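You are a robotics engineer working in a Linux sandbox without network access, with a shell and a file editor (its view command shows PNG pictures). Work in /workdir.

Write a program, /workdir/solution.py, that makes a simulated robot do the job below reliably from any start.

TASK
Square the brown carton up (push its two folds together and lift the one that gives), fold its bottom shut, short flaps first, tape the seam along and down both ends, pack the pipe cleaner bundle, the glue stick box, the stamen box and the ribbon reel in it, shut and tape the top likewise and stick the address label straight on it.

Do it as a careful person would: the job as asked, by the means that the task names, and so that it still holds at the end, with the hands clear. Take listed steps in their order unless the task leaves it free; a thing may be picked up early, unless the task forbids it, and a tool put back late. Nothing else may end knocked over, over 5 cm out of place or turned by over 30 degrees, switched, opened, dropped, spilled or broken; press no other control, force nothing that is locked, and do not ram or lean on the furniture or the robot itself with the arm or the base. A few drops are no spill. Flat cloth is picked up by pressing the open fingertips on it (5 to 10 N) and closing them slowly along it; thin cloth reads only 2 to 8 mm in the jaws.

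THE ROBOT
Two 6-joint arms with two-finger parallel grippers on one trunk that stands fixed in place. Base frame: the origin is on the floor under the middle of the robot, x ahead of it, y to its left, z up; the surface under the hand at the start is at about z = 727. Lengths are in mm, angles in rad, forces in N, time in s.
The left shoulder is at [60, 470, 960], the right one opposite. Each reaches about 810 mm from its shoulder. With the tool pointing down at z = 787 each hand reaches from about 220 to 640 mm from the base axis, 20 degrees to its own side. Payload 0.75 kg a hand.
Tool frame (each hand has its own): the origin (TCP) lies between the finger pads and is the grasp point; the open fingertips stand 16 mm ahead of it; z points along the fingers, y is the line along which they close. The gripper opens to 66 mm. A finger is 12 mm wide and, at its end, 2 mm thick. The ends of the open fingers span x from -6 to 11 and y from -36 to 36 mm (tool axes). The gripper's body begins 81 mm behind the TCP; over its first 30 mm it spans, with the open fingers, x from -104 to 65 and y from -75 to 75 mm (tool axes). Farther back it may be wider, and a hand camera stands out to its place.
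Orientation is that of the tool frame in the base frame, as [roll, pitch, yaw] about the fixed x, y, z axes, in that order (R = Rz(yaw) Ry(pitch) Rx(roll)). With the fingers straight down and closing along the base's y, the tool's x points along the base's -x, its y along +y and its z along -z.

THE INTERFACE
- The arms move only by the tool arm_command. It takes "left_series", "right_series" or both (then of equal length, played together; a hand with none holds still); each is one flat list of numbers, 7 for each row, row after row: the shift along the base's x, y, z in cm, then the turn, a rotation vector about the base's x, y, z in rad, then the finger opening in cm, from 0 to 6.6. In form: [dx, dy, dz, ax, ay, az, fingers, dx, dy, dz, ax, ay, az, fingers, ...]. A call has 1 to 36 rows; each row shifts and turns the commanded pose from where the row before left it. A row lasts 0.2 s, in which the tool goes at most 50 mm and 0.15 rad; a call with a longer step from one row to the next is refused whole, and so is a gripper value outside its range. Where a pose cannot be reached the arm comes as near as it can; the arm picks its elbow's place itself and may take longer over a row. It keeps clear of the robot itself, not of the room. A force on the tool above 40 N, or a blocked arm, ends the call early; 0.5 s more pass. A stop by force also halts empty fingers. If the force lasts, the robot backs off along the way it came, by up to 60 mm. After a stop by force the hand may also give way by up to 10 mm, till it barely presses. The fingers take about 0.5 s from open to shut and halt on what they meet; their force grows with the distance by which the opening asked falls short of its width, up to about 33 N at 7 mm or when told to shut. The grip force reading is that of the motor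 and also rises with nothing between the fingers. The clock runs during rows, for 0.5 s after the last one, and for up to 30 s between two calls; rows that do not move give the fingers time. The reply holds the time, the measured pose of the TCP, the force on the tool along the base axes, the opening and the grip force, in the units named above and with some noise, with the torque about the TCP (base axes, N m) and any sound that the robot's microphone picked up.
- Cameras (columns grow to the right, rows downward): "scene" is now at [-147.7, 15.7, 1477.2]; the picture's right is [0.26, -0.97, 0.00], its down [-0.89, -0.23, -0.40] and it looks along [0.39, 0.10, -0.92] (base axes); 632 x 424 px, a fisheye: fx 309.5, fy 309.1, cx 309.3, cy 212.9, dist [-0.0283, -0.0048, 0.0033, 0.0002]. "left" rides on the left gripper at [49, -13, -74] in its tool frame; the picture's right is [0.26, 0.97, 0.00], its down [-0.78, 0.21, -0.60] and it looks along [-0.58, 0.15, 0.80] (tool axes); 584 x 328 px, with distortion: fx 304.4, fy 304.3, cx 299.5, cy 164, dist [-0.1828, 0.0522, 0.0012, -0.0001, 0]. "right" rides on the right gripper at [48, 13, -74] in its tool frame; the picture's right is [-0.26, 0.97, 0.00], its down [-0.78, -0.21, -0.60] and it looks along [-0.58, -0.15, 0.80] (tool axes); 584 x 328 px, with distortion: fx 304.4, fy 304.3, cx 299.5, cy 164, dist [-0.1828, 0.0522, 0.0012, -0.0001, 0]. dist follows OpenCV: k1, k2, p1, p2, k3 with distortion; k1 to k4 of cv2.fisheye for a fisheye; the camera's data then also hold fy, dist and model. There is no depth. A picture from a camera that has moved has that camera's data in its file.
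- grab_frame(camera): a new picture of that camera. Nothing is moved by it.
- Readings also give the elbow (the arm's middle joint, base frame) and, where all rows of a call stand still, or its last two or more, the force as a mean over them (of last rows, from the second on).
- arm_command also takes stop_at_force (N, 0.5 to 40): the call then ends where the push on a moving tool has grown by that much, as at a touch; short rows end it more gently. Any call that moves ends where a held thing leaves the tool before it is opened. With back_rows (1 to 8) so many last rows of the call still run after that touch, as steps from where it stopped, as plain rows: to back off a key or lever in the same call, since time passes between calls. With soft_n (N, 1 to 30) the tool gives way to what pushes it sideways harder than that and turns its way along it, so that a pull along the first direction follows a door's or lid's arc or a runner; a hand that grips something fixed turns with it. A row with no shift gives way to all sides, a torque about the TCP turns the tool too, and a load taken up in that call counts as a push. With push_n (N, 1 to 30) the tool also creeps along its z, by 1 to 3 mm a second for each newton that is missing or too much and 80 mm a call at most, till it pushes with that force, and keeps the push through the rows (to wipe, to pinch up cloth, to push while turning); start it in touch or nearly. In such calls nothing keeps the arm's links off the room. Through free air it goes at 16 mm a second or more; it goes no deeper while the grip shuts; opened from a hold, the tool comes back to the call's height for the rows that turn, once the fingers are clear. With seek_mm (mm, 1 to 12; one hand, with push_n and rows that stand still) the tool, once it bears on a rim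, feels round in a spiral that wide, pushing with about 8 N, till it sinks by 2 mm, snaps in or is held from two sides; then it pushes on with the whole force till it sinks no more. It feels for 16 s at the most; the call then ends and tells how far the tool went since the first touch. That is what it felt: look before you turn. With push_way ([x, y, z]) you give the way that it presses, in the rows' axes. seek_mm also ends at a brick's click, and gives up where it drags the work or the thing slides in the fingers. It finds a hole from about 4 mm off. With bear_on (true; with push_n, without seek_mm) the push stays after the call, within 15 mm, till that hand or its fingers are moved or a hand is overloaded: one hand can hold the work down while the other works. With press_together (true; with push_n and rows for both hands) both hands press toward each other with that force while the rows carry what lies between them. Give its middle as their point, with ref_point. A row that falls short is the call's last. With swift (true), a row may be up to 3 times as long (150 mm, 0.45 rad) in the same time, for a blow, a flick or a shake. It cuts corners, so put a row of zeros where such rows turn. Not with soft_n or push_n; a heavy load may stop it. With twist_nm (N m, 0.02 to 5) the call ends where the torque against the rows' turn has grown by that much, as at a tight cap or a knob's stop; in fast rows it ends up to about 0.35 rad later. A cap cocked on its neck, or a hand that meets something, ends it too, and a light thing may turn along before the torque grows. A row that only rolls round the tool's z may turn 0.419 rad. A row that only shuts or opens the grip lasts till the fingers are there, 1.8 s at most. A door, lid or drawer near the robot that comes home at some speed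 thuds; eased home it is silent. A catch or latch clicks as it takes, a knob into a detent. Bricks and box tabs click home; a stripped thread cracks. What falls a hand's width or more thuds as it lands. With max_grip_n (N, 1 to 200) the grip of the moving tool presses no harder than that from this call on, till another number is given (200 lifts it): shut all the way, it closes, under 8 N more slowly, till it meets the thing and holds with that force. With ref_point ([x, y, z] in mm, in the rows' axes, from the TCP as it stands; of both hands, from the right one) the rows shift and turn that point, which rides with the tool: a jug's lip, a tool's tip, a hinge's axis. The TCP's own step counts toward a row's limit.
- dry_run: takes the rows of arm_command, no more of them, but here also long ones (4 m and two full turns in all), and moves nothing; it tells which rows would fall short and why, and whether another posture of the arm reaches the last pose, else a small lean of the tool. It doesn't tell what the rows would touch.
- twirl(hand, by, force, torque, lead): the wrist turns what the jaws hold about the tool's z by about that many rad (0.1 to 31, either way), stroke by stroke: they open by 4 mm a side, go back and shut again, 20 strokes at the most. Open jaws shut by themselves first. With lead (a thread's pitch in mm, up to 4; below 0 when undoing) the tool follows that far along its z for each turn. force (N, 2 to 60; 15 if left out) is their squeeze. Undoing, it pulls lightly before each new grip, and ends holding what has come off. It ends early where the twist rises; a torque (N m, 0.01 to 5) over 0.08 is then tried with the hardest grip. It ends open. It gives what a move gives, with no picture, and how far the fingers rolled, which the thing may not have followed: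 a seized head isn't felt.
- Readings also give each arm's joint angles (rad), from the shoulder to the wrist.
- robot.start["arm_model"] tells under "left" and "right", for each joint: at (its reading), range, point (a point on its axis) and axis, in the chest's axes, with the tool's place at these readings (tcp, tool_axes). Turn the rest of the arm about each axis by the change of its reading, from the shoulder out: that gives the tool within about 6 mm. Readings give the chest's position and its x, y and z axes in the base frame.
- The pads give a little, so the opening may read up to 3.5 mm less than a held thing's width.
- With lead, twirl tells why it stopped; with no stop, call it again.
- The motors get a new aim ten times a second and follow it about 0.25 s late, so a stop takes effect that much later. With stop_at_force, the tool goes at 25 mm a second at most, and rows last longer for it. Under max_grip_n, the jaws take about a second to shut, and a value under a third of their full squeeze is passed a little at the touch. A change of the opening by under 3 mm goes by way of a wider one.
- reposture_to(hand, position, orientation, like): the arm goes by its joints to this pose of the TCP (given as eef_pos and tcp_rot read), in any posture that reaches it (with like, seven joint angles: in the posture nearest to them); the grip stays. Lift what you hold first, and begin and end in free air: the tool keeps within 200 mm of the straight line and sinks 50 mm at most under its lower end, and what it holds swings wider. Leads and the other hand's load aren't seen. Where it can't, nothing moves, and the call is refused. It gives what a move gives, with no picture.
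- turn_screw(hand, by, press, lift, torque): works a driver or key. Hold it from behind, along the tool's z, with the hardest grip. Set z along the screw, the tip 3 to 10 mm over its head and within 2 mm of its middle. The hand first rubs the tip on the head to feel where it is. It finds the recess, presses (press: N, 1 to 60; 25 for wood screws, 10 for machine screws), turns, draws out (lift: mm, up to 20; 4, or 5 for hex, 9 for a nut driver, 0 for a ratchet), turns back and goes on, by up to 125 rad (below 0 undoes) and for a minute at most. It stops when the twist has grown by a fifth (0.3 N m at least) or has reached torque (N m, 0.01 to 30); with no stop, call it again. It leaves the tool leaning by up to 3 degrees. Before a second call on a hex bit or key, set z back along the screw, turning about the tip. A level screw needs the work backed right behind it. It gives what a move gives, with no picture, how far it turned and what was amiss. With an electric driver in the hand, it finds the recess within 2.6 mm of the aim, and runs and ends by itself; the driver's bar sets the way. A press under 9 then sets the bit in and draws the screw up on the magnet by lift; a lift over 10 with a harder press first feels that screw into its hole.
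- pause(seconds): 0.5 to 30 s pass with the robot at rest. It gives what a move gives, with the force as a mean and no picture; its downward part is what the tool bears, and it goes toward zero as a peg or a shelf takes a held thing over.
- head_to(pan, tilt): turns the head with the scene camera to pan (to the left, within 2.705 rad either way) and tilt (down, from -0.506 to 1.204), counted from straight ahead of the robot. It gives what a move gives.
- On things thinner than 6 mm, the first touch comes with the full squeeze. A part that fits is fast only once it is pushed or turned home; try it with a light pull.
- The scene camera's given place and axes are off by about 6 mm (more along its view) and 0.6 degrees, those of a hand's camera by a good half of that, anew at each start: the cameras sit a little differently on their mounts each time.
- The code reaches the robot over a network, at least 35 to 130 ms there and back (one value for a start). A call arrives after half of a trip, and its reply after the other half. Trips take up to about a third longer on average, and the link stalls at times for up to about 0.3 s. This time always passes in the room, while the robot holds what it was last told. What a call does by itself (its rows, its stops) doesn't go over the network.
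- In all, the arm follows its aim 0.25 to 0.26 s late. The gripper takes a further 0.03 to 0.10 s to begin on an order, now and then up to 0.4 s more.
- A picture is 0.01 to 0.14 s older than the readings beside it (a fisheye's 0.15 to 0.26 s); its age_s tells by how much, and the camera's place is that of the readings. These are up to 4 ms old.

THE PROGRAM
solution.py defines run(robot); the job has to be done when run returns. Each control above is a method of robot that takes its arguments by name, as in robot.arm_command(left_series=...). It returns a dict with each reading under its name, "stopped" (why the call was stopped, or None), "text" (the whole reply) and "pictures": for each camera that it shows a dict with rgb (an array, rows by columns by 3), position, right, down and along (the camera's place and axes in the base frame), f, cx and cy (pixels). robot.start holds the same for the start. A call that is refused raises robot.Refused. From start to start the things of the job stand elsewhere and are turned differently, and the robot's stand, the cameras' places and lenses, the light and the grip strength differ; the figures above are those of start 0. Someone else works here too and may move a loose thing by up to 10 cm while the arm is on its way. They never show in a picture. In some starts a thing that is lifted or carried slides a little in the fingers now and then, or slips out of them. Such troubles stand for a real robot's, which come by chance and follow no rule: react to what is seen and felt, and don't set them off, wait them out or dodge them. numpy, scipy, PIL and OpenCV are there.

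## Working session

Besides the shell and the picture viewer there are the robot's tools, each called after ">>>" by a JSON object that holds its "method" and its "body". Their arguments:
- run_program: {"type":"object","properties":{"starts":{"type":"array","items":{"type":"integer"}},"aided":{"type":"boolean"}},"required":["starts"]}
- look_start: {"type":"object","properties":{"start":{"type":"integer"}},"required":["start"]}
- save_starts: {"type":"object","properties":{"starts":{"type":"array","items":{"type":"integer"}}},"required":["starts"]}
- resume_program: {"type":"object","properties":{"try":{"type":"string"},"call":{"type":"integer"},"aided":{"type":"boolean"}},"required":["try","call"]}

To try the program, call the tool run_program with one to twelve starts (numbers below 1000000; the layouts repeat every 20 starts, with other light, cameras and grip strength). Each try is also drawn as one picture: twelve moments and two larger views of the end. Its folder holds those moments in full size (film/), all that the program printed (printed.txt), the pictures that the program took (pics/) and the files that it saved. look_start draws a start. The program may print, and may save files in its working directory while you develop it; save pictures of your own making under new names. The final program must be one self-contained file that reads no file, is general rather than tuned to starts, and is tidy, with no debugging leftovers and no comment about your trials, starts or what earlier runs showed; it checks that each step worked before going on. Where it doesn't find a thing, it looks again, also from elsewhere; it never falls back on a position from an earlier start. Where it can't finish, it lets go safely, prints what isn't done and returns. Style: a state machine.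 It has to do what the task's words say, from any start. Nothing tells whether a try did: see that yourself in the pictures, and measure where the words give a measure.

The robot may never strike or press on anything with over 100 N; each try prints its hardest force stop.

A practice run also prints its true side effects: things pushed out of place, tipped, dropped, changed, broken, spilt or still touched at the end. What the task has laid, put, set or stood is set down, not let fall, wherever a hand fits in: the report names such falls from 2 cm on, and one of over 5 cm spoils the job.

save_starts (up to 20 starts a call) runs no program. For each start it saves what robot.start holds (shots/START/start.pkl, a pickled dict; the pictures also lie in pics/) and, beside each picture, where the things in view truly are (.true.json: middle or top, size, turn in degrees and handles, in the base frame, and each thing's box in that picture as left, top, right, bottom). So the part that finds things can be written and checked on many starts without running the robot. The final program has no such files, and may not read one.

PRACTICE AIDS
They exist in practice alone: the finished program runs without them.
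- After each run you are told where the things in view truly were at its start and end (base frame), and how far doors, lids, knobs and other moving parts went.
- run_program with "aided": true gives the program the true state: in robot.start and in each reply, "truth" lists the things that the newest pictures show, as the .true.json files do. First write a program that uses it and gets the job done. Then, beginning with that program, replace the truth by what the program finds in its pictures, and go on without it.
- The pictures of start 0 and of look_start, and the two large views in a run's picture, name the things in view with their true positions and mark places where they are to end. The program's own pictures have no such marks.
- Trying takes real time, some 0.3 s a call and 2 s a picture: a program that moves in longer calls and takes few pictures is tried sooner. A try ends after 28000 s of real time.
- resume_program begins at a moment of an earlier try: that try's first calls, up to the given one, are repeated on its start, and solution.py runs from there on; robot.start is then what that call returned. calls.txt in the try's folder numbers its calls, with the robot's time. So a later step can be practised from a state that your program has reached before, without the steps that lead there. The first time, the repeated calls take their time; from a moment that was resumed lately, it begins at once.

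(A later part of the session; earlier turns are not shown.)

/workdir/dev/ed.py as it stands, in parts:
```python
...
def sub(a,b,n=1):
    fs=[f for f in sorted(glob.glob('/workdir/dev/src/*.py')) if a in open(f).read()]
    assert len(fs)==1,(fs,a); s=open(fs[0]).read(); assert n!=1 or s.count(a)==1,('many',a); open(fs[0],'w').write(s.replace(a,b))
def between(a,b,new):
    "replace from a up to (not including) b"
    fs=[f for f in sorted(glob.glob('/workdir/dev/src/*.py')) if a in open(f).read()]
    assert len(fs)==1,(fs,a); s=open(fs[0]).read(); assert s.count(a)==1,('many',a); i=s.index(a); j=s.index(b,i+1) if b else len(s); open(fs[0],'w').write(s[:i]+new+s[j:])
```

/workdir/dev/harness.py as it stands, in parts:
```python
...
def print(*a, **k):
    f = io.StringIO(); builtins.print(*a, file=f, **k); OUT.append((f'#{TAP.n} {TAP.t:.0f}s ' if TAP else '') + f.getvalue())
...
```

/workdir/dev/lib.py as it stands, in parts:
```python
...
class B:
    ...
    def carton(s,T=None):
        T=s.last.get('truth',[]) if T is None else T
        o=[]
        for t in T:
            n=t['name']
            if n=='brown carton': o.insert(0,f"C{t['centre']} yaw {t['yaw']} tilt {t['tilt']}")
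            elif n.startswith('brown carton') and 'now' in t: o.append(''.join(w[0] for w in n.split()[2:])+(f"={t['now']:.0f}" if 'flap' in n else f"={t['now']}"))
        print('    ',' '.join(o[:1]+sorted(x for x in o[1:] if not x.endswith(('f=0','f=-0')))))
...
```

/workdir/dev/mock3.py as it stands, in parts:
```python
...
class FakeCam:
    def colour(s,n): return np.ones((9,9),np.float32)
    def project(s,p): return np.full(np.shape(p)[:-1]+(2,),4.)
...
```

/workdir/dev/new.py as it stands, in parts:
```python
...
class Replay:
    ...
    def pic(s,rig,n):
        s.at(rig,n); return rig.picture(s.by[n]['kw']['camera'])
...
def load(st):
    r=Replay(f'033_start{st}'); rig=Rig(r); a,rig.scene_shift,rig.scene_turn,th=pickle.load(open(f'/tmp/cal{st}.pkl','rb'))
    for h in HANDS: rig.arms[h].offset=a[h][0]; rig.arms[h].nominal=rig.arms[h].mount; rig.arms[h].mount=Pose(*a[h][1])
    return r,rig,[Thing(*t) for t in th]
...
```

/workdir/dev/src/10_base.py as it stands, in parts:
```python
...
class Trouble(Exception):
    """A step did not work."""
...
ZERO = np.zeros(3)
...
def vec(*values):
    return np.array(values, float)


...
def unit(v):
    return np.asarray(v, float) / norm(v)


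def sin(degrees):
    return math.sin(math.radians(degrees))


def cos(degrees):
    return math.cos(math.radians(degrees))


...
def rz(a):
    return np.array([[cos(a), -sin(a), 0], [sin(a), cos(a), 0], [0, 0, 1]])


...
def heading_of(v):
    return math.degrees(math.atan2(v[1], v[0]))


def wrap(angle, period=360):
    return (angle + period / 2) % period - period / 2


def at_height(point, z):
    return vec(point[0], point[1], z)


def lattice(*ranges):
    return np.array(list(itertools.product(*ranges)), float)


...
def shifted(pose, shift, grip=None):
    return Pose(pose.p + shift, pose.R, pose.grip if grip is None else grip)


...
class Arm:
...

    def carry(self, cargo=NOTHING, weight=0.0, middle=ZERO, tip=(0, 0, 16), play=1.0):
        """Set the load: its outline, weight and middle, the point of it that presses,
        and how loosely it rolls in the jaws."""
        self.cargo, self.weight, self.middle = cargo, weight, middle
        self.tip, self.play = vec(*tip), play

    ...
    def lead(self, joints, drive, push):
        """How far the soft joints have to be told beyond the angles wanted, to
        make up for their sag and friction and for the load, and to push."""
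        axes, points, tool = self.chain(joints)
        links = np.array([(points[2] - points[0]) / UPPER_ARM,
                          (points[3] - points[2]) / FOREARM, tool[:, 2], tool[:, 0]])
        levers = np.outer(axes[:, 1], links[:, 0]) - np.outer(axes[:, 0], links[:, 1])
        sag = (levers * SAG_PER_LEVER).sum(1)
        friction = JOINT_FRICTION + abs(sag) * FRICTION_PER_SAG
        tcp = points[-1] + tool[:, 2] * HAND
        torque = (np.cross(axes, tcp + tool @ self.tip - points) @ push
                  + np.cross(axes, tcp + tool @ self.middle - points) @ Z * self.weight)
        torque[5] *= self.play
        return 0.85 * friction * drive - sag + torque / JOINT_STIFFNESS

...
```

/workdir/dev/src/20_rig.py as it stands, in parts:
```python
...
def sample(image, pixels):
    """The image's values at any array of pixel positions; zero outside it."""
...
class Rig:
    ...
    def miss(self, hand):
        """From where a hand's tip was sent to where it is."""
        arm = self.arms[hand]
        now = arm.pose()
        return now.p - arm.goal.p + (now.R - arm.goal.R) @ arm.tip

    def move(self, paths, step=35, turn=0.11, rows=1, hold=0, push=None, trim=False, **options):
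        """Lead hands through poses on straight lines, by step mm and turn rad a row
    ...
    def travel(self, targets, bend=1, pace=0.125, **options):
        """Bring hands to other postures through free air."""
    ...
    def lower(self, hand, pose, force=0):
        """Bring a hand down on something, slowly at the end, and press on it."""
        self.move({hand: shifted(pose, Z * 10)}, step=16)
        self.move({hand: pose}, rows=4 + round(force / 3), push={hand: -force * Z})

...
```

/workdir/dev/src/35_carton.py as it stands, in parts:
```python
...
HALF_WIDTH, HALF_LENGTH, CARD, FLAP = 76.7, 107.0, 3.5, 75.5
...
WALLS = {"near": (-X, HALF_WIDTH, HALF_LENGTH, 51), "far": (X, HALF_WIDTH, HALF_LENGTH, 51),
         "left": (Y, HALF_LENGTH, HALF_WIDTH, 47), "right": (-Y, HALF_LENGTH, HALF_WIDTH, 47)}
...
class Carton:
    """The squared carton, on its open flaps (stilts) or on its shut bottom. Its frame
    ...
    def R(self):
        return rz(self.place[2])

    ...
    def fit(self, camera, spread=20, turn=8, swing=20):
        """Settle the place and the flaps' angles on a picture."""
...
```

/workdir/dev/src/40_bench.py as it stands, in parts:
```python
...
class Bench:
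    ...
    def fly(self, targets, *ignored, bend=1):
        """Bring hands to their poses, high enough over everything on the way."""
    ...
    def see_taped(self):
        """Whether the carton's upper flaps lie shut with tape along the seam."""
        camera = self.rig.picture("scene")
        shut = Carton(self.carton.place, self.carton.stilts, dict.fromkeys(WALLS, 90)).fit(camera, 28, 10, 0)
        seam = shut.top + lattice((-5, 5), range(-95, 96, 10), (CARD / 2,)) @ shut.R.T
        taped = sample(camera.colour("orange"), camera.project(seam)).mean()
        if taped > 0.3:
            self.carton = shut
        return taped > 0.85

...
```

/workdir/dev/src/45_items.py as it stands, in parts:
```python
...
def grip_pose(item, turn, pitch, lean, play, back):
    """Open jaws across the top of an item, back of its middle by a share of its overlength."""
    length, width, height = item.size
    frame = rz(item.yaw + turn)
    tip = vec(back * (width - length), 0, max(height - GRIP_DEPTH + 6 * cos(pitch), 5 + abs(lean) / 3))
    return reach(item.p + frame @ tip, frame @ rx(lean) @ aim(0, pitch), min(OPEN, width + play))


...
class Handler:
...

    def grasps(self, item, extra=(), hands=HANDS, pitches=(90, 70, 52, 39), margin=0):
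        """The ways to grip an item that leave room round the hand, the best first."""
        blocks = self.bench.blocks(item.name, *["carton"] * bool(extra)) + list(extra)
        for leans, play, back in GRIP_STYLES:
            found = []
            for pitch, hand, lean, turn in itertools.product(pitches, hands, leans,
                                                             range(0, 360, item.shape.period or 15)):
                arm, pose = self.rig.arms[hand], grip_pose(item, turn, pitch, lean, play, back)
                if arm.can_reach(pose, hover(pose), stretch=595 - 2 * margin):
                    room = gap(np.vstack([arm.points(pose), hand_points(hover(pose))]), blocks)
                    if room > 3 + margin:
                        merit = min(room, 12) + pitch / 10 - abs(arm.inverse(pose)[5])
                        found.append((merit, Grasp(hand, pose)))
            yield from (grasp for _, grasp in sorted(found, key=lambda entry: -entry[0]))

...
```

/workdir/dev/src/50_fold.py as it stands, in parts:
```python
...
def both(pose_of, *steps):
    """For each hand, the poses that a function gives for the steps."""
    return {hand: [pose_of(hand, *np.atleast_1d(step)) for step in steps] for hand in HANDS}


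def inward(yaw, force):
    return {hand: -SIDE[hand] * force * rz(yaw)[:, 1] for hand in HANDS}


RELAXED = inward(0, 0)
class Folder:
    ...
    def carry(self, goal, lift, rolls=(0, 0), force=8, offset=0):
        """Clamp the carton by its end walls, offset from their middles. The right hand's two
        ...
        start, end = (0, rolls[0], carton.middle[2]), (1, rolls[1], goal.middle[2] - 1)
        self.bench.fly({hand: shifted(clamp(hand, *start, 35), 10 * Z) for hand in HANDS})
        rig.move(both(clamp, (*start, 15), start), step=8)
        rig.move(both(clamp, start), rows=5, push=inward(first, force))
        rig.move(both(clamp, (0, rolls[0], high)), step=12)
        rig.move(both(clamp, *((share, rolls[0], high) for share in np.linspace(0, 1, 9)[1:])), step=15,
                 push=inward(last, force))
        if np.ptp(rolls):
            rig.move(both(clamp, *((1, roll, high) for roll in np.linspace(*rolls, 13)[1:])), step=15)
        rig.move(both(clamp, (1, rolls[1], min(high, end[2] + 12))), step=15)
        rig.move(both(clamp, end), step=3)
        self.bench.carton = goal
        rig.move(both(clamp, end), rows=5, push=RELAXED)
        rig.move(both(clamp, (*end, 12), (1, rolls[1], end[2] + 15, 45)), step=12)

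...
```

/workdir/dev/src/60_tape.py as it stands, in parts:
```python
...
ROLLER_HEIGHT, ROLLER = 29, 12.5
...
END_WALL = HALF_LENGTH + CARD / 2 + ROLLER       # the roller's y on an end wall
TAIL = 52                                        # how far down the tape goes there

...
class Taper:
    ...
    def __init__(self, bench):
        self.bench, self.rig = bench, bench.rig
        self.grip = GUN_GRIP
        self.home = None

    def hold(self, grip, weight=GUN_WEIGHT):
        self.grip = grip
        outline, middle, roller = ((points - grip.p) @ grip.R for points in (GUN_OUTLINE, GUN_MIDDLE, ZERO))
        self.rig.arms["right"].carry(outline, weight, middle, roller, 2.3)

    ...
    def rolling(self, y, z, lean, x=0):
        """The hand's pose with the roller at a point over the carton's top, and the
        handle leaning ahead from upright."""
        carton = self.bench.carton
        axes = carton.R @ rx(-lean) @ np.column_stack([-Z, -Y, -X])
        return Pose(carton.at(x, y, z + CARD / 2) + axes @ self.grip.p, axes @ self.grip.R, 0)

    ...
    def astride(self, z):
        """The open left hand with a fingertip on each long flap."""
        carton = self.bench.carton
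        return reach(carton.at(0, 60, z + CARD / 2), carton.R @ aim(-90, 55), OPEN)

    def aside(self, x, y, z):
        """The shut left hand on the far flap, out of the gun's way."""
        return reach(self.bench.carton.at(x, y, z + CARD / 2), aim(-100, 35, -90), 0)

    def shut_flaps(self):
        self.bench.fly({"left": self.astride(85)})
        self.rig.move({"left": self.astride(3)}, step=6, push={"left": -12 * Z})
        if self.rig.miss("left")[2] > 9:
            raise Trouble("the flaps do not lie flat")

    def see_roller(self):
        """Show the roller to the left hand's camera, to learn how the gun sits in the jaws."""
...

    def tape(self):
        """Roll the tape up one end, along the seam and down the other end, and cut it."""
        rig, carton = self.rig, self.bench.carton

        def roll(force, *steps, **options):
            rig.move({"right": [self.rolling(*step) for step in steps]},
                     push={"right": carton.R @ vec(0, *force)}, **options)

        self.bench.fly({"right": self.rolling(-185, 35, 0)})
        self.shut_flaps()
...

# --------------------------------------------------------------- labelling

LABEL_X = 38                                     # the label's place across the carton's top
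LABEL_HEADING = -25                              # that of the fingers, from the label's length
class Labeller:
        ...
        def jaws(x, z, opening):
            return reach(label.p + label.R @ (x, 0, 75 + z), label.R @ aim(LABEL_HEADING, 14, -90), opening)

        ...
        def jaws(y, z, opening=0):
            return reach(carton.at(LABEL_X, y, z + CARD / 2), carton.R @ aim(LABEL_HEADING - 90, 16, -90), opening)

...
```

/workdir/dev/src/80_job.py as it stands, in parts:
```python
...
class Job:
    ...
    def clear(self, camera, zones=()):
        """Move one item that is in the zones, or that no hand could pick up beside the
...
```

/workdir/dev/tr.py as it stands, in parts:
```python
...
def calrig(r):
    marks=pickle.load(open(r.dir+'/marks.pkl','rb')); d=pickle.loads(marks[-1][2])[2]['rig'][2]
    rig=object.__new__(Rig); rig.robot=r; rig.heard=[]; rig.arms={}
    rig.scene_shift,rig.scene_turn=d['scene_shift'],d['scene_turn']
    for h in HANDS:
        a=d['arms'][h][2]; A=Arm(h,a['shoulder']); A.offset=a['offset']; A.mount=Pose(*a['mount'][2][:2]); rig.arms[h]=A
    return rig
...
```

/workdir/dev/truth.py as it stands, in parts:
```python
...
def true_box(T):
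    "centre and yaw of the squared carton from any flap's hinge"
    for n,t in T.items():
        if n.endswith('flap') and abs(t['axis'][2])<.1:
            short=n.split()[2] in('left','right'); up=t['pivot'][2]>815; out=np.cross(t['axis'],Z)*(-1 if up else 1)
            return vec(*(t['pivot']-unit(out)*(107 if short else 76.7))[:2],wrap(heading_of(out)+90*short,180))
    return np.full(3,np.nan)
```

View /tmp/a.png

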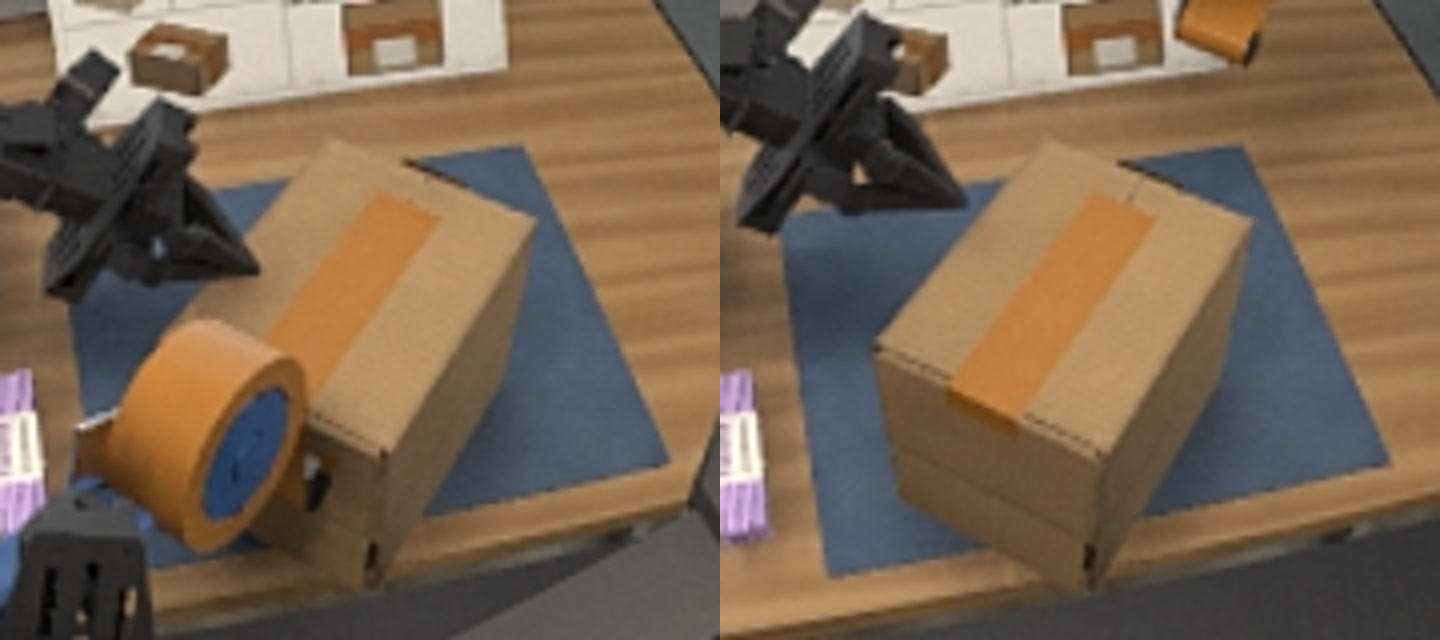

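```bash
cd /workdir/dev; cat truth.py harness.py; sed -n 1,60p new.py
```

```text
ITEMN=('pipe cleaner bundle','glue stick box','stamen box','ribbon reel')
def true_place(T,name):
    if name=='flat carton':
        t=T['brown carton inside']; yaw=t['yaw']+90; return vec(*(t['top']+rz(yaw)@[45,-75,0])[:2],yaw)
    if name=='label': t=T['address label']; return vec(*t['centre'][:2],t['yaw']+90)
    if name=='tape gun': t=T['blue tape gun']; return vec(*(t['centre']+rz(t['yaw'])@[141,-50,0])[:2],t['yaw'])
    if name=='mat': t=T['hamper tray']; return vec(t['centre'][0]+37,t['centre'][1]-620,0)
    t=T[name]; return vec(*t['centre'][:2],t['yaw'])
def perr(T,th):
    d=th.place-true_place(T,th.name); d[2]=wrap(d[2],th.shape.period) if th.shape.period else 0; return d
def true_box(T):
    "centre and yaw of the squared carton from any flap's hinge"
    for n,t in T.items():
        if n.endswith('flap') and abs(t['axis'][2])<.1:
            short=n.split()[2] in('left','right'); up=t['pivot'][2]>815; out=np.cross(t['axis'],Z)*(-1 if up else 1)
            return vec(*(t['pivot']-unit(out)*(107 if short else 76.7))[:2],wrap(heading_of(out)+90*short,180))
    return np.full(3,np.nan)


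# ---- dev harness
import sys, pickle, builtins, io, time, base64, zlib, traceback
np.set_printoptions(precision=1, suppress=True, linewidth=200)
OUT = []
TAP = None
def print(*a, **k):
    f = io.StringIO(); builtins.print(*a, file=f, **k); OUT.append((f'#{TAP.n} {TAP.t:.0f}s ' if TAP else '') + f.getvalue())
class Tap:
    def __init__(s, robot, n=0):
        s.r = robot; s.start = robot.start; s.Refused = robot.Refused; s.n = n; s.log = []; s.T = {}; s.t = 0; s.marks = []
        s.note('start', {}, robot.start)
    def note(s, name, kw, r):
        s.t = r.get('t', s.t)
        for t in r.get('truth', []): s.T[t['name']] = dict(t, n=s.n)
        e = {k: v for k, v in r.items() if k != 'pictures'}
        e.update(n=s.n, call=name, kw=kw, pics={c: {k: v for k, v in P.items() if k != 'rgb'} for c, P in (r.get('pictures') or {}).items()})
        s.log.append(e)
        extra = [l for l in r.get('text', '').split('\n') if l.startswith('heard')]
        if name == 'arm_command' and (extra or r['stopped']): print('  TEXT', extra, r['stopped'] or '')
    def __getattr__(s, name):
        def call(**kw):
            r = getattr(s.r, name)(**kw); s.n += 1; s.note(name, kw, r); return r
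        return call
def run(robot):
    global TAP
    TAP = Tap(robot, globals().get('N0', 0))
    try: main(TAP)
    except Exception: print(traceback.format_exc()[-1500:])
    finally:
        pickle.dump(TAP.log, open('log.pkl', 'wb')); pickle.dump(TAP.marks, open('marks.pkl', 'wb')); open('out.txt', 'w').write(''.join(OUT))
import glob,pickle,sys,os,json,time
for _f in sorted(glob.glob('/workdir/dev/src/*.py')): exec(compile(open(_f).read(),_f,'exec'))
np.set_printoptions(precision=1,suppress=True,linewidth=200)
def shot(i):
    s=pickle.load(open(f'/workdir/shots/{i}/start.pkl','rb')); T={}
    for c in ['scene','left','right']:
        for t in json.load(open(f'/workdir/shots/{i}/pics/000_{c}.true.json'))['things']: T[t['name']]=t
    return s,T
class Still:
    def __init__(s,i): s.start=shot(i)[0]
    def grab_frame(s,camera): return s.start
def grid(ims,cols,f='/tmp/a.png'):
    ims=[np.clip(i,0,255).astype(np.uint8) for i in ims]; ims=[np.dstack([i]*3) if i.ndim==2 else i for i in ims]
    H=max(i.shape[0] for i in ims);W=max(i.shape[1] for i in ims)
    ims=[np.pad(i,((0,H-i.shape[0]),(0,W-i.shape[1]),(0,0))) for i in ims]
    while len(ims)%cols: ims.append(ims[0]*0)
    cv2.imwrite(f,np.vstack([np.hstack(ims[j:j+cols]) for j in range(0,len(ims),cols)])[...,::-1])
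class Replay:
    "a recorded try; at(n) makes the rig stand as at call n"
    def __init__(s,run):
        s.dir=sorted(glob.glob(f'/workdir/runs/{run}'))[0]; s.log=pickle.load(open(s.dir+'/log.pkl','rb')); s.by={e['n']:e for e in s.log}
        s.frames=[(e['n'],e['kw']['camera']) for e in s.log if e['call']=='grab_frame']
        fs=sorted(glob.glob(s.dir+'/pics/*.png'),key=lambda f:int(os.path.basename(f).split('_')[0])); s.file=dict(zip(s.frames[::-1],fs[::-1]))
        s.file.update({(0,c):f'{s.dir}/pics/000_{c}.png' for c in('scene','left','right')}); s.start=s.full(s.log[0]) if s.log[0]['n']==0 else s.log[0]
        s.T={t['name']:t for e in s.log for t in e.get('truth',[])}
    def full(s,e): return dict(e,pictures={c:dict(P,rgb=cv2.imread(s.file[e['n'],c])[...,::-1]) for c,P in e['pics'].items()})
    def grab_frame(s,camera): return s.full(s.by[s.n])
    def at(s,rig,n):
        s.n=n; rig.take([e for e in s.log if e['n']<=n and 'left_eef_pos' in e][-1])
    def pic(s,rig,n):
        s.at(rig,n); return rig.picture(s.by[n]['kw']['camera'])
    def truth(s,n): return {t['name']:t for e in s.log if e['n']<=n for t in e.get('truth',[])}
COL=dict(brown=(150,110,70),orange=(255,140,0),slate=(60,80,120),blue=(0,90,255),pale=(150,220,255),lilac=(170,90,255),pink=(255,130,190),red=(255,0,0),white=(255,255,255),dark=(40,40,40),green=(0,150,0))
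def classes(cam): return np.array([COL[e[0]] for e in PALETTE])[cam.classes]*(.5+.5*cam.clear[...,None])
def draw(cam,things,w=3,sc=1):
    im=cv2.resize(cam.rgb,None,fx=sc,fy=sc,interpolation=cv2.INTER_CUBIC)
    def dots(U,col):
        for u in (U+.5)*sc-.5:
            if abs(u).max()<5000: cv2.circle(im,tuple(int(x*8) for x in u),8,col,-1,cv2.LINE_AA,3)
    for th in things:
        for part in th.shape.parts: dots(cam.project(th.rim(part,cam.p,count=int(30+th.radius/2.5))[0]),(255,0,0))
        dots(th.edges(cam,w)[:,3:5],(0,255,0))
    return im
def load(st):
    r=Replay(f'033_start{st}'); rig=Rig(r); a,rig.scene_shift,rig.scene_turn,th=pickle.load(open(f'/tmp/cal{st}.pkl','rb'))
    for h in HANDS: rig.arms[h].offset=a[h][0]; rig.arms[h].nominal=rig.arms[h].mount; rig.arms[h].mount=Pose(*a[h][1])
    return r,rig,[Thing(*t) for t in th]
ST=(0,1,2,4,5,7,8,9,13,14)
def topview(cam,th,x0,x1,y0,y1,z,res,gridmm=0):
    xs=np.arange(x1,x0,-res); ys=np.arange(y1,y0,-res)
    G=np.stack([*np.meshgrid(xs,ys,indexing='ij'),np.full((len(xs),len(ys)),z)],-1); im=sample(cam.rgb,cam.project(th.p+G@rz(th.yaw).T))
    if gridmm: im[(abs(wrap(G[...,0],gridmm))<res*.51)&(abs(wrap(G[...,1],gridmm))<res*1.51)|(abs(wrap(G[...,0],gridmm))<res*1.51)&(abs(wrap(G[...,1],gridmm))<res*.51)]=(0,255,0)
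    return im
def drawbox(cam,b,sc=2,half=85):
    u=cam.project(b.middle).astype(int)-half; im=cv2.resize(cam.rgb[u[1]:u[1]+2*half,u[0]:u[0]+2*half],None,fx=sc,fy=sc,interpolation=cv2.INTER_CUBIC)
    for p in (cam.project(b.top+b.lines(cam.p)[0]@b.R.T)-u+.5)*sc-.5: cv2.circle(im,tuple(int(x*8) for x in p),5,(0,255,0),-1,cv2.LINE_AA,3)
    return im
exec(open('/workdir/dev/truth.py').read())
```

```bash
cd /workdir/dev; cat > /tmp/q.py <<'E'
exec(open('/workdir/dev/new.py').read())
r=Replay('039_start16')
for n in (139,147,161):
    for t in r.by[n]['truth']:
        if 'tape' in t['name']: print(n,{k:v for k,v in t.items() if k not in('box',)})
print([t['name'] for t in r.by[173]['truth']])
E
python3 /tmp/q.py
```

```text
139 {'name': 'blue tape gun', 'centre': [473.0, -278.0, 1018.0], 'size': [307.0, 125.0, 58.0], 'yaw': -42.0, 'tilt': 90, 'foot_top_z': [864.0, 1171.0], 'handles': [[461.0, -266.0, 1111.0]]}
147 {'name': 'blue tape gun', 'centre': [367.0, -179.0, 1065.0], 'size': [307.0, 125.0, 58.0], 'yaw': -40.0, 'tilt': 91, 'foot_top_z': [903.0, 1228.0], 'handles': [[342.0, -157.0, 1154.0]]}
161 {'name': 'blue tape gun', 'centre': [190.0, -14.0, 997.0], 'size': [307.0, 125.0, 58.0], 'yaw': -46.0, 'tilt': 88, 'foot_top_z': [864.0, 1130.0], 'handles': [[128.0, 50.0, 1029.0]]}
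['brown carton', 'pipe cleaner bundle', 'brown carton inside', 'glue stick box', 'stamen box', 'ribbon reel', 'address label', 'blue tape gun', 'brown carton back bottom flap', 'brown carton left bottom flap', 'brown carton back wall', 'brown carton front bottom flap', 'brown carton left wall', 'brown carton right wall', 'brown carton left top flap', 'brown carton front top flap']
```

```bash
cd /workdir/dev; cat >> truth.py <<'E'
def gun_skew(T):
    "roller axis: yaw against the carton, and slope"
    t=T['blue tape gun']; d=unit(np.subtract(t['centre'],t['handles'][0])); yaw=true_box(T)[2]
    hs=np.arange(-20,20,.1); z=np.array([rz(yaw+180+h)@vec(sin(t['tilt']),0,cos(t['tilt'])) for h in hs])
    return round(hs[abs(z@d).argmin()],1),90-t['tilt'],round(wrap(t['yaw']+90-yaw),1)
E
cat > /tmp/q.py <<'E'
exec(open('/workdir/dev/new.py').read())
for run in ('030*','038_start16','038_start12','039*'):
    r=Replay(run) if run[:3]!='030' else None
    if r is None: continue
    print(run)
    for e in r.log:
        T={t['name']:t for t in e.get('truth',[])}
        g=T.get('blue tape gun')
        if g and e['call']=='arm_command' and g['tilt']>70 and g['centre'][0]<300 and e['t']<400:
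            print(e['n'],g['centre'],gun_skew(T),true_box(T),e['right_grip_width'],[l for l in e['text'].split('\n') if l.startswith('heard')])
E
python3 /tmp/q.py
```

```text
038_start16
147 [251.0, -66.0, 1058.0] (np.float64(-0.1), 0, np.float64(0.4)) [ 351.4 -158.8   44.6] 22.0 ['heard: rip, rip']
148 [233.0, -51.0, 1054.0] (np.float64(1.3), 2, np.float64(-0.6)) [ 351.4 -158.8   44.6] 21.8 ['heard: rip']
149 [201.0, -20.0, 1020.0] (np.float64(1.4), 2, np.float64(-0.6)) [ 351.4 -158.8   44.6] 21.8 []
150 [208.0, -28.0, 1014.0] (np.float64(-0.4), 2, np.float64(-2.6)) [ 351.4 -158.8   44.6] 22.9 []
151 [208.0, -29.0, 979.0] (np.float64(-0.2), 3, np.float64(-3.0)) [ 351.8 -159.2   45. ] 23.0 []
152 [236.0, -53.0, 996.0] (np.float64(1.5), 3, np.float64(-3.0)) [ 352.8 -159.2   45. ] 23.0 ['heard: snap']
153 [224.0, -42.0, 992.0] (np.float64(1.1), 2, np.float64(-3.0)) [ 352.8 -159.2   45. ] 23.0 []
154 [250.0, -61.0, 1106.0] (np.float64(3.4), 0, np.float64(5.0)) [ 352.8 -159.2   45. ] 22.9 []
155 [250.0, -61.0, 1106.0] (np.float64(3.0), 0, np.float64(4.6)) [ 352.2 -156.6   45.4] 22.9 []
038_start12
139 [251.0, -107.0, 1059.0] (np.float64(-2.8), 0, np.float64(-2.0)) [ 349.8 -202.2   45. ] 21.8 ['heard: rip']
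140 [235.0, -92.0, 1055.0] (np.float64(-1.2), 2, np.float64(-3.0)) [ 349.8 -202.2   45. ] 21.8 ['heard: rip']
141 [204.0, -61.0, 1021.0] (np.float64(-1.4), 2, np.float64(-3.0)) [ 349.8 -202.2   45. ] 21.8 []
142 [212.0, -66.0, 1014.0] (np.float64(-0.2), 3, np.float64(-3.0)) [ 349.8 -202.2   45. ] 23.1 ['heard: rip']
143 [210.0, -67.0, 981.0] (np.float64(-1.3), 2, np.float64(-3.0)) [ 349.8 -202.2   45. ] 23.1 ['heard: rip']
144 [237.0, -94.0, 998.0] (np.float64(0.3), 2, np.float64(-2.0)) [ 349.8 -202.2   45. ] 23.1 ['heard: snap']
145 [228.0, -84.0, 995.0] (np.float64(-0.1), 1, np.float64(-1.0)) [ 349.8 -202.2   45. ] 22.8 []
146 [252.0, -104.0, 1109.0] (np.float64(1.3), 0, np.float64(3.0)) [ 349.8 -202.2   45. ] 21.8 []
147 [252.0, -104.0, 1110.0] (np.float64(1.3), 0, np.float64(3.0)) [ 349.8 -202.2   45. ] 21.8 []
039*
154 [250.0, -64.0, 1058.0] (np.float64(1.0), 0, np.float64(1.4)) [ 351.4 -158.8   44.6] 22.0 ['heard: rip, rip']
155 [232.0, -51.0, 1054.0] (np.float64(1.7), 2, np.float64(-0.6)) [ 351.4 -158.8   44.6] 21.8 ['heard: rip']
157 [190.0, -10.0, 1013.0] (np.float64(1.1), 2, np.float64(0.4)) [ 351.4 -158.8   44.6] 21.8 []
159 [190.0, -11.0, 1006.0] (np.float64(1.1), 2, np.float64(0.4)) [ 351.4 -158.8   44.6] 21.8 []
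160 [190.0, -13.0, 1004.0] (np.float64(0.7), 2, np.float64(-0.6)) [ 351.4 -158.8   44.6] 22.0 ['heard: rip']
161 [190.0, -14.0, 997.0] (np.float64(-0.2), 2, np.float64(-1.0)) [ 351.8 -159.2   45. ] 22.0 []
162 [192.0, -15.0, 990.0] (np.float64(-0.2), 3, np.float64(-2.0)) [ 351.8 -159.2   45. ] 22.3 []
163 [195.0, -17.0, 984.0] (np.float64(-0.6), 3, np.float64(-2.0)) [ 351.8 -159.2   45. ] 22.9 []
164 [198.0, -19.0, 976.0] (np.float64(-2.7), 4, np.float64(-5.0)) [ 357.7 -158.1   47. ] 23.0 []
167 [199.0, -18.0, 972.0] (np.float64(-2.2), 4, np.float64(-5.0)) [ 357.7 -158.1   47. ] 23.0 []
168 [224.0, -41.0, 986.0] (np.float64(-1.9), 3, np.float64(-5.0)) [ 357.7 -158.1   47. ] 23.0 []
169 [239.0, -55.0, 997.0] (np.float64(0.0), 3, np.float64(-5.0)) [ 357.7 -158.1   47. ] 23.0 ['heard: snap']
170 [223.0, -42.0, 994.0] (np.float64(-0.2), 2, np.float64(-4.0)) [ 357.7 -158.1   47. ] 23.0 []
171 [247.0, -61.0, 1107.0] (np.float64(-0.3), 0, np.float64(7.0)) [ 357.7 -158.1   47. ] 22.9 []
172 [247.0, -60.0, 1108.0] (np.float64(-1.2), -1, np.float64(7.6)) [ 357.1 -155.5   47.4] 22.9 []
```

```bash
cd /workdir/dev; grep -n "def calrig" -A12 tr.py; cat > /tmp/q.py <<'E'
exec(open('/workdir/dev/new.py').read())
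exec(open('/workdir/dev/x_job.py').read().split('def true_gun')[0].split('def main')[0])
for run in ('038_start16','038_start12','039*'):
    r=Replay(run); print(run)
    for e in r.log:
        T={t['name']:t for t in e.get('truth',[])}
        g=T.get('blue tape gun')
        if g and e['call']=='arm_command' and g['tilt']>70 and g['foot_top_z'][0]<912 and e['t']<400:
            b=true_box(T); h,s,_=gun_skew(T); z=rz(b[2]+180+h)@vec(cos(s),0,sin(s)); c,H=vec(*g['centre']),vec(*g['handles'][0]); d=unit(c-H)
            G=np.column_stack([d,np.cross(z,d),z])@rz(-heading_of([93,17.7]))
            p=((c+H)/2-G@vec(-187.5,41.15,0)-at_height(b,906.2))@rz(b[2])
            print(e['n'],p,'lean',round(math.degrees(math.acos(-G[2,0]))),h,s,*[l[6:] for l in e['text'].split('\n') if l.startswith('heard')])
E
python3 /tmp/q.py | grep -v "^1[34][0-9] .*039"
```

```text
3:def calrig(r):
4-    marks=pickle.load(open(r.dir+'/marks.pkl','rb')); d=pickle.loads(marks[-1][2])[2]['rig'][2]
5-    rig=object.__new__(Rig); rig.robot=r; rig.heard=[]; rig.arms={}
6-    rig.scene_shift,rig.scene_turn=d['scene_shift'],d['scene_turn']
7-    for h in HANDS:
8-        a=d['arms'][h][2]; A=Arm(h,a['shoulder']); A.offset=a['offset']; A.mount=Pose(*a['mount'][2][:2]); rig.arms[h]=A
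9-    return rig
10-if __name__=='__main__':
11-    r=Replay(sys.argv[1]); rig=calrig(r)
12-    for e in r.log:
13-        if int(sys.argv[2])<=e['n']<=int(sys.argv[3]) and 'left_eef_pos' in e and e['call']!='grab_frame':
14-            rig.take(e); T={t['name']:t for t in e.get('truth',[])}
15-            s=f"{e['n']:3d} {e['t']:4.0f}"
038_start16
134 [  10.6 -137.8  -50.2] lean 1 2.0 -1
135 [   5.5 -121.5  -55.8] lean 1 -1.7 0
136 [   4.8 -119.4  -15.8] lean 1 -1.7 0  rip, rip
137 [   4.4 -120.4   -4. ] lean 1 0.4 0
138 [ 11.2 -73.5  12.5] lean 3 -3.6 -1
139 [  9.  -71.4  12.5] lean 3 -3.6 -1  rip
140 [-0.9 14.4 12.1] lean 7 0.1 -1  rip, rip, rip
141 [-0.1 13.4 12. ] lean 8 -1.3 -1
142 [-0.2 15.1 12.1] lean 7 0.1 -1
143 [-0.6 15.  12.1] lean 7 0.1 -1
144 [-0.6 15.  12.1] lean 7 0.1 -1
145 [-0.6 15.  12.1] lean 7 0.1 -1
146 [-4.2 51.2 11.9] lean 24 1.2 0  rip, rip
147 [-6.5 86.2 11.1] lean 39 -0.1 0  rip, rip
148 [-11.9  96.5  12.6] lean 45 1.3 2  rip
149 [-12.  122.1 -11.1] lean 53 1.4 2
150 [-15.3 120.7 -22.4] lean 49 -0.4 2
151 [-16.7 120.7 -57.3] lean 49 -0.2 3
152 [-14.4 129.8 -56.6] lean 30 1.5 3  snap
153 [-12.9 150.8 -62.2] lean 28 1.1 2
038_start12
126 [  -1.5 -139.7  -47.8] lean 1 -0.3 -1
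127 [  -1.2 -119.4  -53.9] lean 0 0.4 0
128 [   0.5 -120.8  -12.8] lean 1 -1.7 0  rip, rip
129 [   0.2 -121.2   -1.5] lean 0 0.4 0
130 [  8.8 -81.   13.7] lean 3 -6.3 -1
131 [ -5.9 -75.7  12.4] lean 3 3.4 0  rip
132 [-5.  14.9 12.4] lean 6 0.4 0  rip, rip, rip
133 [-5.5 17.3 12.5] lean 6 -1.1 0
134 [-5.5 17.3 12.5] lean 6 -1.1 0
135 [-5.8 17.8 12.5] lean 6 -1.5 0
136 [-5.8 17.8 12.5] lean 6 -1.5 0
137 [-5.8 17.8 12.5] lean 6 -1.5 0
138 [-2.9 54.4 11.7] lean 23 -2.3 0  rip, rip, rip
139 [-4.9 86.8 12.2] lean 39 -2.8 0  rip
140 [-9.3 94.4 14.1] lean 45 -1.2 2  rip
141 [ -9.5 120.7  -9.6] lean 53 -1.4 2
142 [ -8.2 120.7 -22.3] lean 49 -0.2 3  rip
143 [ -9.4 121.6 -55.8] lean 49 -1.3 2  rip
144 [ -8.2 124.6 -54.1] lean 32 0.3 2  snap
145 [ -5.2 145.2 -58.6] lean 29 -0.1 1
039*
134 [   8.4 -136.6  -49.3] lean 1 4.4 -1
135 [   7.4 -119.9  -78. ] lean 1 2.1 -1
136 [   2.2 -119.6  -53.6] lean 1 2.9 0
137 [   2.2 -119.2  -53. ] lean 1 2.9 0
138 [   2.4 -121.6  -30.2] lean 0 2.7 0
139 [   4.4 -119.1  -28.9] lean 0 0.4 0  rip
140 [   3.1 -119.5   -9.2] lean 0 2.7 0  rip
141 [   2.1 -121.4   -5.5] lean 0 4.8 0
142 [   6.5 -100.1   14.5] lean 1 4.1 -1
143 [  6.9 -99.5  12.2] lean 1 1.9 -1
144 [  6.3 -61.7  12.2] lean 6 3.0 -1
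145 [  4.9 -61.7  12.2] lean 6 3.0 -1  snap, rip
146 [  5.4 -35.4  12.2] lean 9 2.6 -1  rip
147 [ 0.7  0.4 11.6] lean 10 1.4 -1  rip
148 [-0.7  2.5 12.1] lean 10 1.4 -1
149 [-0.7  2.5 12.1] lean 10 1.4 -1
150 [-1.1  1.  12.1] lean 10 1.4 -1
151 [-1.1  1.  12.1] lean 10 1.4 -1
152 [-0.5  3.4 12.2] lean 9 0.1 -1
153 [-3.5 53.3 11.9] lean 24 1.2 0  rip
154 [-4.8 88.3 11.1] lean 39 1.0 0  rip, rip
155 [-12.   95.5  13.5] lean 45 1.7 2  rip
157 [-12.5 121.9  -6.9] lean 60 1.1 2
159 [-13.2 122.5 -14.9] lean 59 1.1 2
160 [-15.4 121.1 -16.5] lean 60 0.7 2  rip
161 [-16.  121.1 -23.8] lean 59 -0.2 2
162 [-17.5 121.6 -32.9] lean 58 -0.2 3
163 [-17.4 122.1 -41.7] lean 56 -0.6 3
164 [-19.6 121.5 -48.4] lean 57 -2.7 4
167 [-17.5 121.4 -52.8] lean 57 -2.2 4
168 [-14.6 120.  -57.6] lean 43 -1.9 3
169 [-13.1 127.6 -55.4] lean 31 0.0 3  snap
170 [-12.1 155.2 -59.7] lean 28 -0.2 2
```

```bash
cd /workdir/dev; ./pr 038_start7 150 | tail -22; sed -n 16,40p tr.py
```

```text
#42 82s   flat [ 398.2 -383.1   11.2] err [-6.4 -6.1 -0.8]
#44 92s   spot pipe cleaner bundle True 1 [-8.3  0.6 -0.3] 0.86
#47 97s   pick pipe cleaner bundle left [374.5 -81.7 753.7] 38.6
#53 106s   put [499.5  88.4 753.7]
#54 107s == make_room -> make_room lw=2
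#56 111s   spot pipe cleaner bundle True 1 [-9.3 -1.1 -0.7] 1.0
#56 111s   flat [ 399.2 -382.6   11.2] err [-5.4 -5.6 -0.8]
#63 127s   drag [ 399.2 -382.6   11.2] -1 [-60.  80.] plan [ 359.8 -300.1    2.4] got [ 365.1 -294.7    4. ]
#63 127s == make_room -> make_room lw=2
#65 129s   spot pipe cleaner bundle True 1 [-9.5 -1.3 -0.3] 1.0
#65 129s   flat [ 360.5 -300.2    2.8] err [-4.7 -5.6 -1.2]
#65 129s == make_room -> square 
#85 179s == square -> check_square lw=86
#88 184s   tube [ 365.5 -300.7    3.3] 87 0.44
#88 184s == check_square -> stand_up lw=86
#90 192s   spot pipe cleaner bundle True 1 [-9.4 -0.8 -0.8] 1.0
#92 198s   tube [ 366.  -301.2    3. ] 87 0.43
#102 224s == stand_up -> check_standing lw=66
#104 230s   fit [ 392.  -189.    -5.5] err [-52.3  22.6 -54.2] 0.02 [0, 0, 0, 0]
#104 230s   fit [ 471.  -177.   -16.2] err [ 26.7  34.6 -64.9] 0.23 [0, 0, 0, 0]
#104 230s == check_standing -> None lw=66 rw=66
#104 230s check_standing: the carton does not look as it should
            for h in HANDS:
                P=rig.arms[h].pose(); s+=f" {h[0].upper()}{(P.p+16*P.R[:,2]).round(1)} F{np.round(e[h+'_contact_force']).astype(int)} w{e[h+'_grip_width']:.0f}".replace('  ',' ').replace('[ ','[')
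            for n,t in T.items():
                if n=='brown carton' or n=='brown carton inside' and 'brown carton' not in T: s+=f" C{np.round(t.get('centre',t.get('top'))).astype(int)} y{t['yaw']+90:.0f} t{t.get('tilt',0):.0f}"
                if n.startswith('brown carton') and 'now' in t and ('flap' in n and abs(t['now'])>2 or 'left wall' in n or 'right wall' in n and 'brown carton left wall' not in T): s+=' '+''.join(w[0] for w in n.split()[2:])+f"={t['now']:.0f}"
            print(s)
```

```bash
cd /workdir/dev; python3 tr.py 038_start7 93 102; python3 - <<'E'
import pickle
for s in (16,12):
    m=pickle.load(open(f'/workdir/runs/038_start{s}/marks.pkl','rb')); print([(a,b) for a,b,_ in m if 'stand' in b or 'turn_over' in b or 'pack' in b])
E
```

```text
 93  204 L[354.7 -81.3 839. ] F[-2 5 2] w0 R[372.1 -374.3 843.9] F[-3 1 2] w66 C[ 366 -224  729] y4 t0 lw=86
 94  206 L[358.6 -119.4 829.5] F[-4 6 2] w0 R[369.1 -338.1 831.9] F[2 -2 -2] w66 C[ 366 -224  729] y4 t0 lw=88
 95  208 L[358.6 -118.9 827.9] F[-1 12 3] w0 R[368.6 -336.1 831.8] F[1 -10  0] w66 C[ 365 -228  729] y4 t0 lw=90
 96  210 L[354.5 -116.9 923. ] F[0 12 -4] w0 R[365.9 -333.8 934.5] F[4 -13 -4] w66 C[ 363 -226  827] y4 t2 lw=88
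 97  212 L[353.9 -90. 924.6] F[5 6 -2] w0 R[367. -307.  935.4] F[3 -14 -4] w66 C[ 363 -199  828] y5 t2 lw=88
 98  218 L[353.6 -105.2 907. ] F[-3 5 1] w0 R[381.6 -291.2 902.8] F[-3 -1 0] w66 C[ 333 -196  883] y46 t77 lw=53
 99  219 L[354.9 -105.8 866. ] F[-1 1 2] w0 R[380.6 -289.2 863.6] F[0 -1 2] w66 C[ 351 -215  853] y49 t90 lw=62
100  220 L[353.6 -106.2 855. ] F[1 -1 3] w0 R[380.8 -289.1 848.3] F[1 -1 3] w66 C[ 356 -219  853] y49 t90 lw=65
101  222 L[384.1 -87.2 849.7] F[0 0 2] w0 R[392.1 -310.4 844.3] F[-3 -1 1] w66 C[ 356 -219  853] y49 t90 lw=66
102  224 L[380.4 -40.6 859.4] F[4 -5 -3] w0 R[395.5 -357.8 859.7] F[0 0 -3] w66 C[ 356 -219  853] y49 t90 lw=66
[(56, 'stand_up'), (70, 'check_standing'), (167, 'turn_over'), (188, 'pack'), (205, 'check_packed'), (208, 'pack'), (222, 'pack'), (236, 'check_packed'), (244, 'pack')]
[(47, 'stand_up'), (61, 'check_standing'), (159, 'turn_over'), (180, 'pack'), (197, 'check_packed'), (199, 'pack'), (213, 'pack'), (230, 'check_packed'), (232, 'pack'), (246, 'pack'), (263, 'check_packed'), (266, 'pack'), (274, 'pack'), (282, 'pack')]
```

```bash
cd /workdir/dev; cat ed.py; cat > /tmp/e.py <<'E'
exec(open('/workdir/dev/ed.py').read())
between('''    def tape(self):
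        """Roll the tape up''','''

# --------------------------------------------------------------- labelling''','''    def roll(self, force, *steps, **options):
        """Lead the roller along the seam, pressing with a force along y and z. Gives what was heard."""
        rig, axes = self.rig, self.bench.carton.R
        rig.heard.clear()
        rig.move({"right": [self.rolling(*step, self.track - self.drift) for step in steps]},
                 push={"right": axes @ vec(0, *force)}, **options)
        self.drift += 0.7 * ((rig.miss("right") @ axes)[0] - self.drift)
        return rig.heard

    def lay_tail(self, side, start, end, lean):
        """Roll along an end wall, again a little to either side if no tape comes off the roll."""
        wall, middle = side * END_WALL, self.track
        for self.track, force in ((middle, 3.3), (middle + 10, 4.3), (middle - 10, 4.3)):
            self.roll((0, 0), (wall + 7 * side, start, lean), step=8, rows=3)
            self.roll((-side * force, 0), (wall, start, lean), rows=4, hold=1)
            if "rip" in self.roll((-side * force, 0), (wall, end, lean), step=6):
                return True
            self.roll((0, 0), (wall + 7 * side, end, lean), rows=3)
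        return False

    def tape(self):
        """Roll the tape up one end, along the seam and down the other end, and cut it."""
        rig, roll = self.rig, self.roll
        self.track = self.drift = 0
        self.bench.fly({"right": self.rolling(-185, 35, 0)})
        self.shut_flaps()
        self.see_roller()
        roll((0, 0), (-END_WALL - 18, -TAIL, 0), step=20)
        if not self.lay_tail(-1, -TAIL, -3, 0):
            raise Trouble("the tape does not stick to the carton's end")
        roll((0, 0), (-END_WALL, 0, 0), rows=4)
        roll((0, 0), (2 - END_WALL, 17, 0), (-98, 17, 0), step=5)
        roll((0, -7), (-97, ROLLER, 0), rows=6)
        roll((1, -7), (-60, ROLLER, 5), (0, ROLLER, 10), step=7)
        rig.move({"left": self.astride(45)}, step=12, push={"left": ZERO})
        rig.move({"left": shifted(self.astride(55), self.bench.carton.R @ (70, 10, 0), 0)})
        rig.travel({"left": self.aside(55, 20, 40)})
        rig.lower("left", self.aside(55, 20, 2), 12)
        self.track += 3
        roll((1, -7), (50, ROLLER, 25), step=8)
        roll((0.5, -6), (94, ROLLER, 40), step=6)
        roll((0, 0), (102, ROLLER, 45), rows=4)
        roll((0, 0), (END_WALL + 6, ROLLER, 52), step=5)
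        self.lay_tail(1, -10, -TAIL, 55)
        if "snap" not in roll((-3, 0), (END_WALL, -TAIL, 35), step=6):
            roll((-3, 0), (END_WALL + 6, -TAIL, 20), step=6)
        roll((0, 0), (END_WALL + 12, -TAIL, 35), rows=4)
        roll((0, 0), (165, -TAIL, 30), (165, 60, 10), step=20)
        rig.move({"left": self.aside(65, 20, 60)}, step=12, push=RELAXED)
        roll((0, 0), (-190, 80, 0))
''')
sub('''        self.home = None

    def hold''','''        self.home = None
        self.track = self.drift = 0      # where the roller is to run across the seam, and how far it strays

    def hold''')
sub("TAIL = 52   ","TAIL = 55   ")
sub("self.rig.arms[\"right\"].carry(outline, weight, middle, roller, 2.3)","self.rig.arms[\"right\"].carry(outline, weight, middle, roller)")
sub('''tip=(0, 0, 16), play=1.0):
        """Set the load: its outline, weight and middle, the point of it that presses,
        and how loosely it rolls in the jaws."""
        self.cargo, self.weight, self.middle = cargo, weight, middle
        self.tip, self.play = vec(*tip), play''','''tip=(0, 0, 16)):
        """Set the load: its outline, weight and middle, and the point of it that presses."""
        self.cargo, self.weight, self.middle, self.tip = cargo, weight, middle, vec(*tip)''')
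sub("        torque[5] *= self.play\n","")
sub('''            rig.move(both(clamp, *((1, roll, high) for roll in np.linspace(*rolls, 13)[1:])), step=15)
''','''            rig.move(both(clamp, (1, rolls[0], high)), rows=2, push=inward(last, force - offset / 7))
            rig.move(both(clamp, *((1, roll, high) for roll in np.linspace(*rolls, 13)[1:])), step=15)
''')
sub("pitches=(90, 70, 52, 39)","pitches=(90, 70, 52, 39, 128, 141)")
sub("merit = min(room, 12) + pitch / 10 - abs","merit = min(room, 12) - abs(pitch - 90) / 10 - abs")
sub("6 * cos(pitch), 5 +","6 * abs(cos(pitch)), 5 +")
sub('''        taped = sample(camera.colour("orange"), camera.project(seam)).mean()
        if taped > 0.3:
            self.carton = shut
        return taped > 0.85''','''        tail = shut.top + lattice((-5, 5), (HALF_LENGTH + CARD / 2,), range(-40, -9, 6)) @ shut.R.T
        taped = [sample(camera.colour("orange"), camera.project(part)).mean() for part in (seam, tail)]
        if taped[0] > 0.3:
            self.carton = shut
        return min(taped) > 0.8''')
sub("with tape along the seam.\"","with tape along the seam and down its end.\"")
E
python3 /tmp/e.py; grep -n "push=RELAXED" src/60_tape.py | head -3
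cat > /tmp/q.py <<'E'
exec(open('/workdir/dev/tr.py').read().split('if __name__')[0])
for run in ('038_start16','038_start12'):
    r=Replay(run); rig=calrig(r); marks=pickle.load(open(r.dir+'/marks.pkl','rb'))
    n0=[m[0] for m in marks if m[1]=='check_tape'][0]; n=[n for n,c in r.frames if n>n0 and c=='scene'][0]
    camera=r.pic(rig,n); shut=Carton(true_box({t['name']:t for t in r.by[n]['truth']}),True,dict.fromkeys(WALLS,90)).fit(camera,28,10,0)
    tail = shut.top + lattice((-5, 5), (HALF_LENGTH + CARD / 2,), range(-64, -9, 6)) @ shut.R.T
    print(sample(camera.colour("orange"), camera.project(tail)), sample(camera.tint,camera.project(tail))[5].round(2).tolist())
E
python3 /tmp/q.py
```

```text
import glob
def sub(a,b,n=1):
    fs=[f for f in sorted(glob.glob('/workdir/dev/src/*.py')) if a in open(f).read()]
    assert len(fs)==1,(fs,a); s=open(fs[0]).read(); assert n!=1 or s.count(a)==1,('many',a); open(fs[0],'w').write(s.replace(a,b))
def between(a,b,new):
    "replace from a up to (not including) b"
    fs=[f for f in sorted(glob.glob('/workdir/dev/src/*.py')) if a in open(f).read()]
    assert len(fs)==1,(fs,a); s=open(fs[0]).read(); assert s.count(a)==1,('many',a); i=s.index(a); j=s.index(b,i+1) if b else len(s); open(fs[0],'w').write(s[:i]+new+s[j:])
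161:        rig.move({"left": self.aside(65, 20, 60)}, step=12, push=RELAXED)
214:        rig.move({"left": jaws(150, 70, 10), "right": finger(-15, 25)}, step=20, push=RELAXED)
218:            rig.move({"right": finger(y, 22, x)}, step=6, push=RELAXED)
[0. 0. 0. 0. 0. 0. 0. 0. 0. 0. 0. 0. 0. 0. 0. 0. 0. 0. 0. 0.] [0.20999999344348907, -0.3499999940395355, -0.30000001192092896]
[0.5 1.  1.  1.  1.  1.  1.  1.  1.  1.  0.2 0.9 1.  1.  1.  1.  1.  1.  1.  1. ] [0.4000000059604645, -0.800000011920929, -0.3799999952316284]
```

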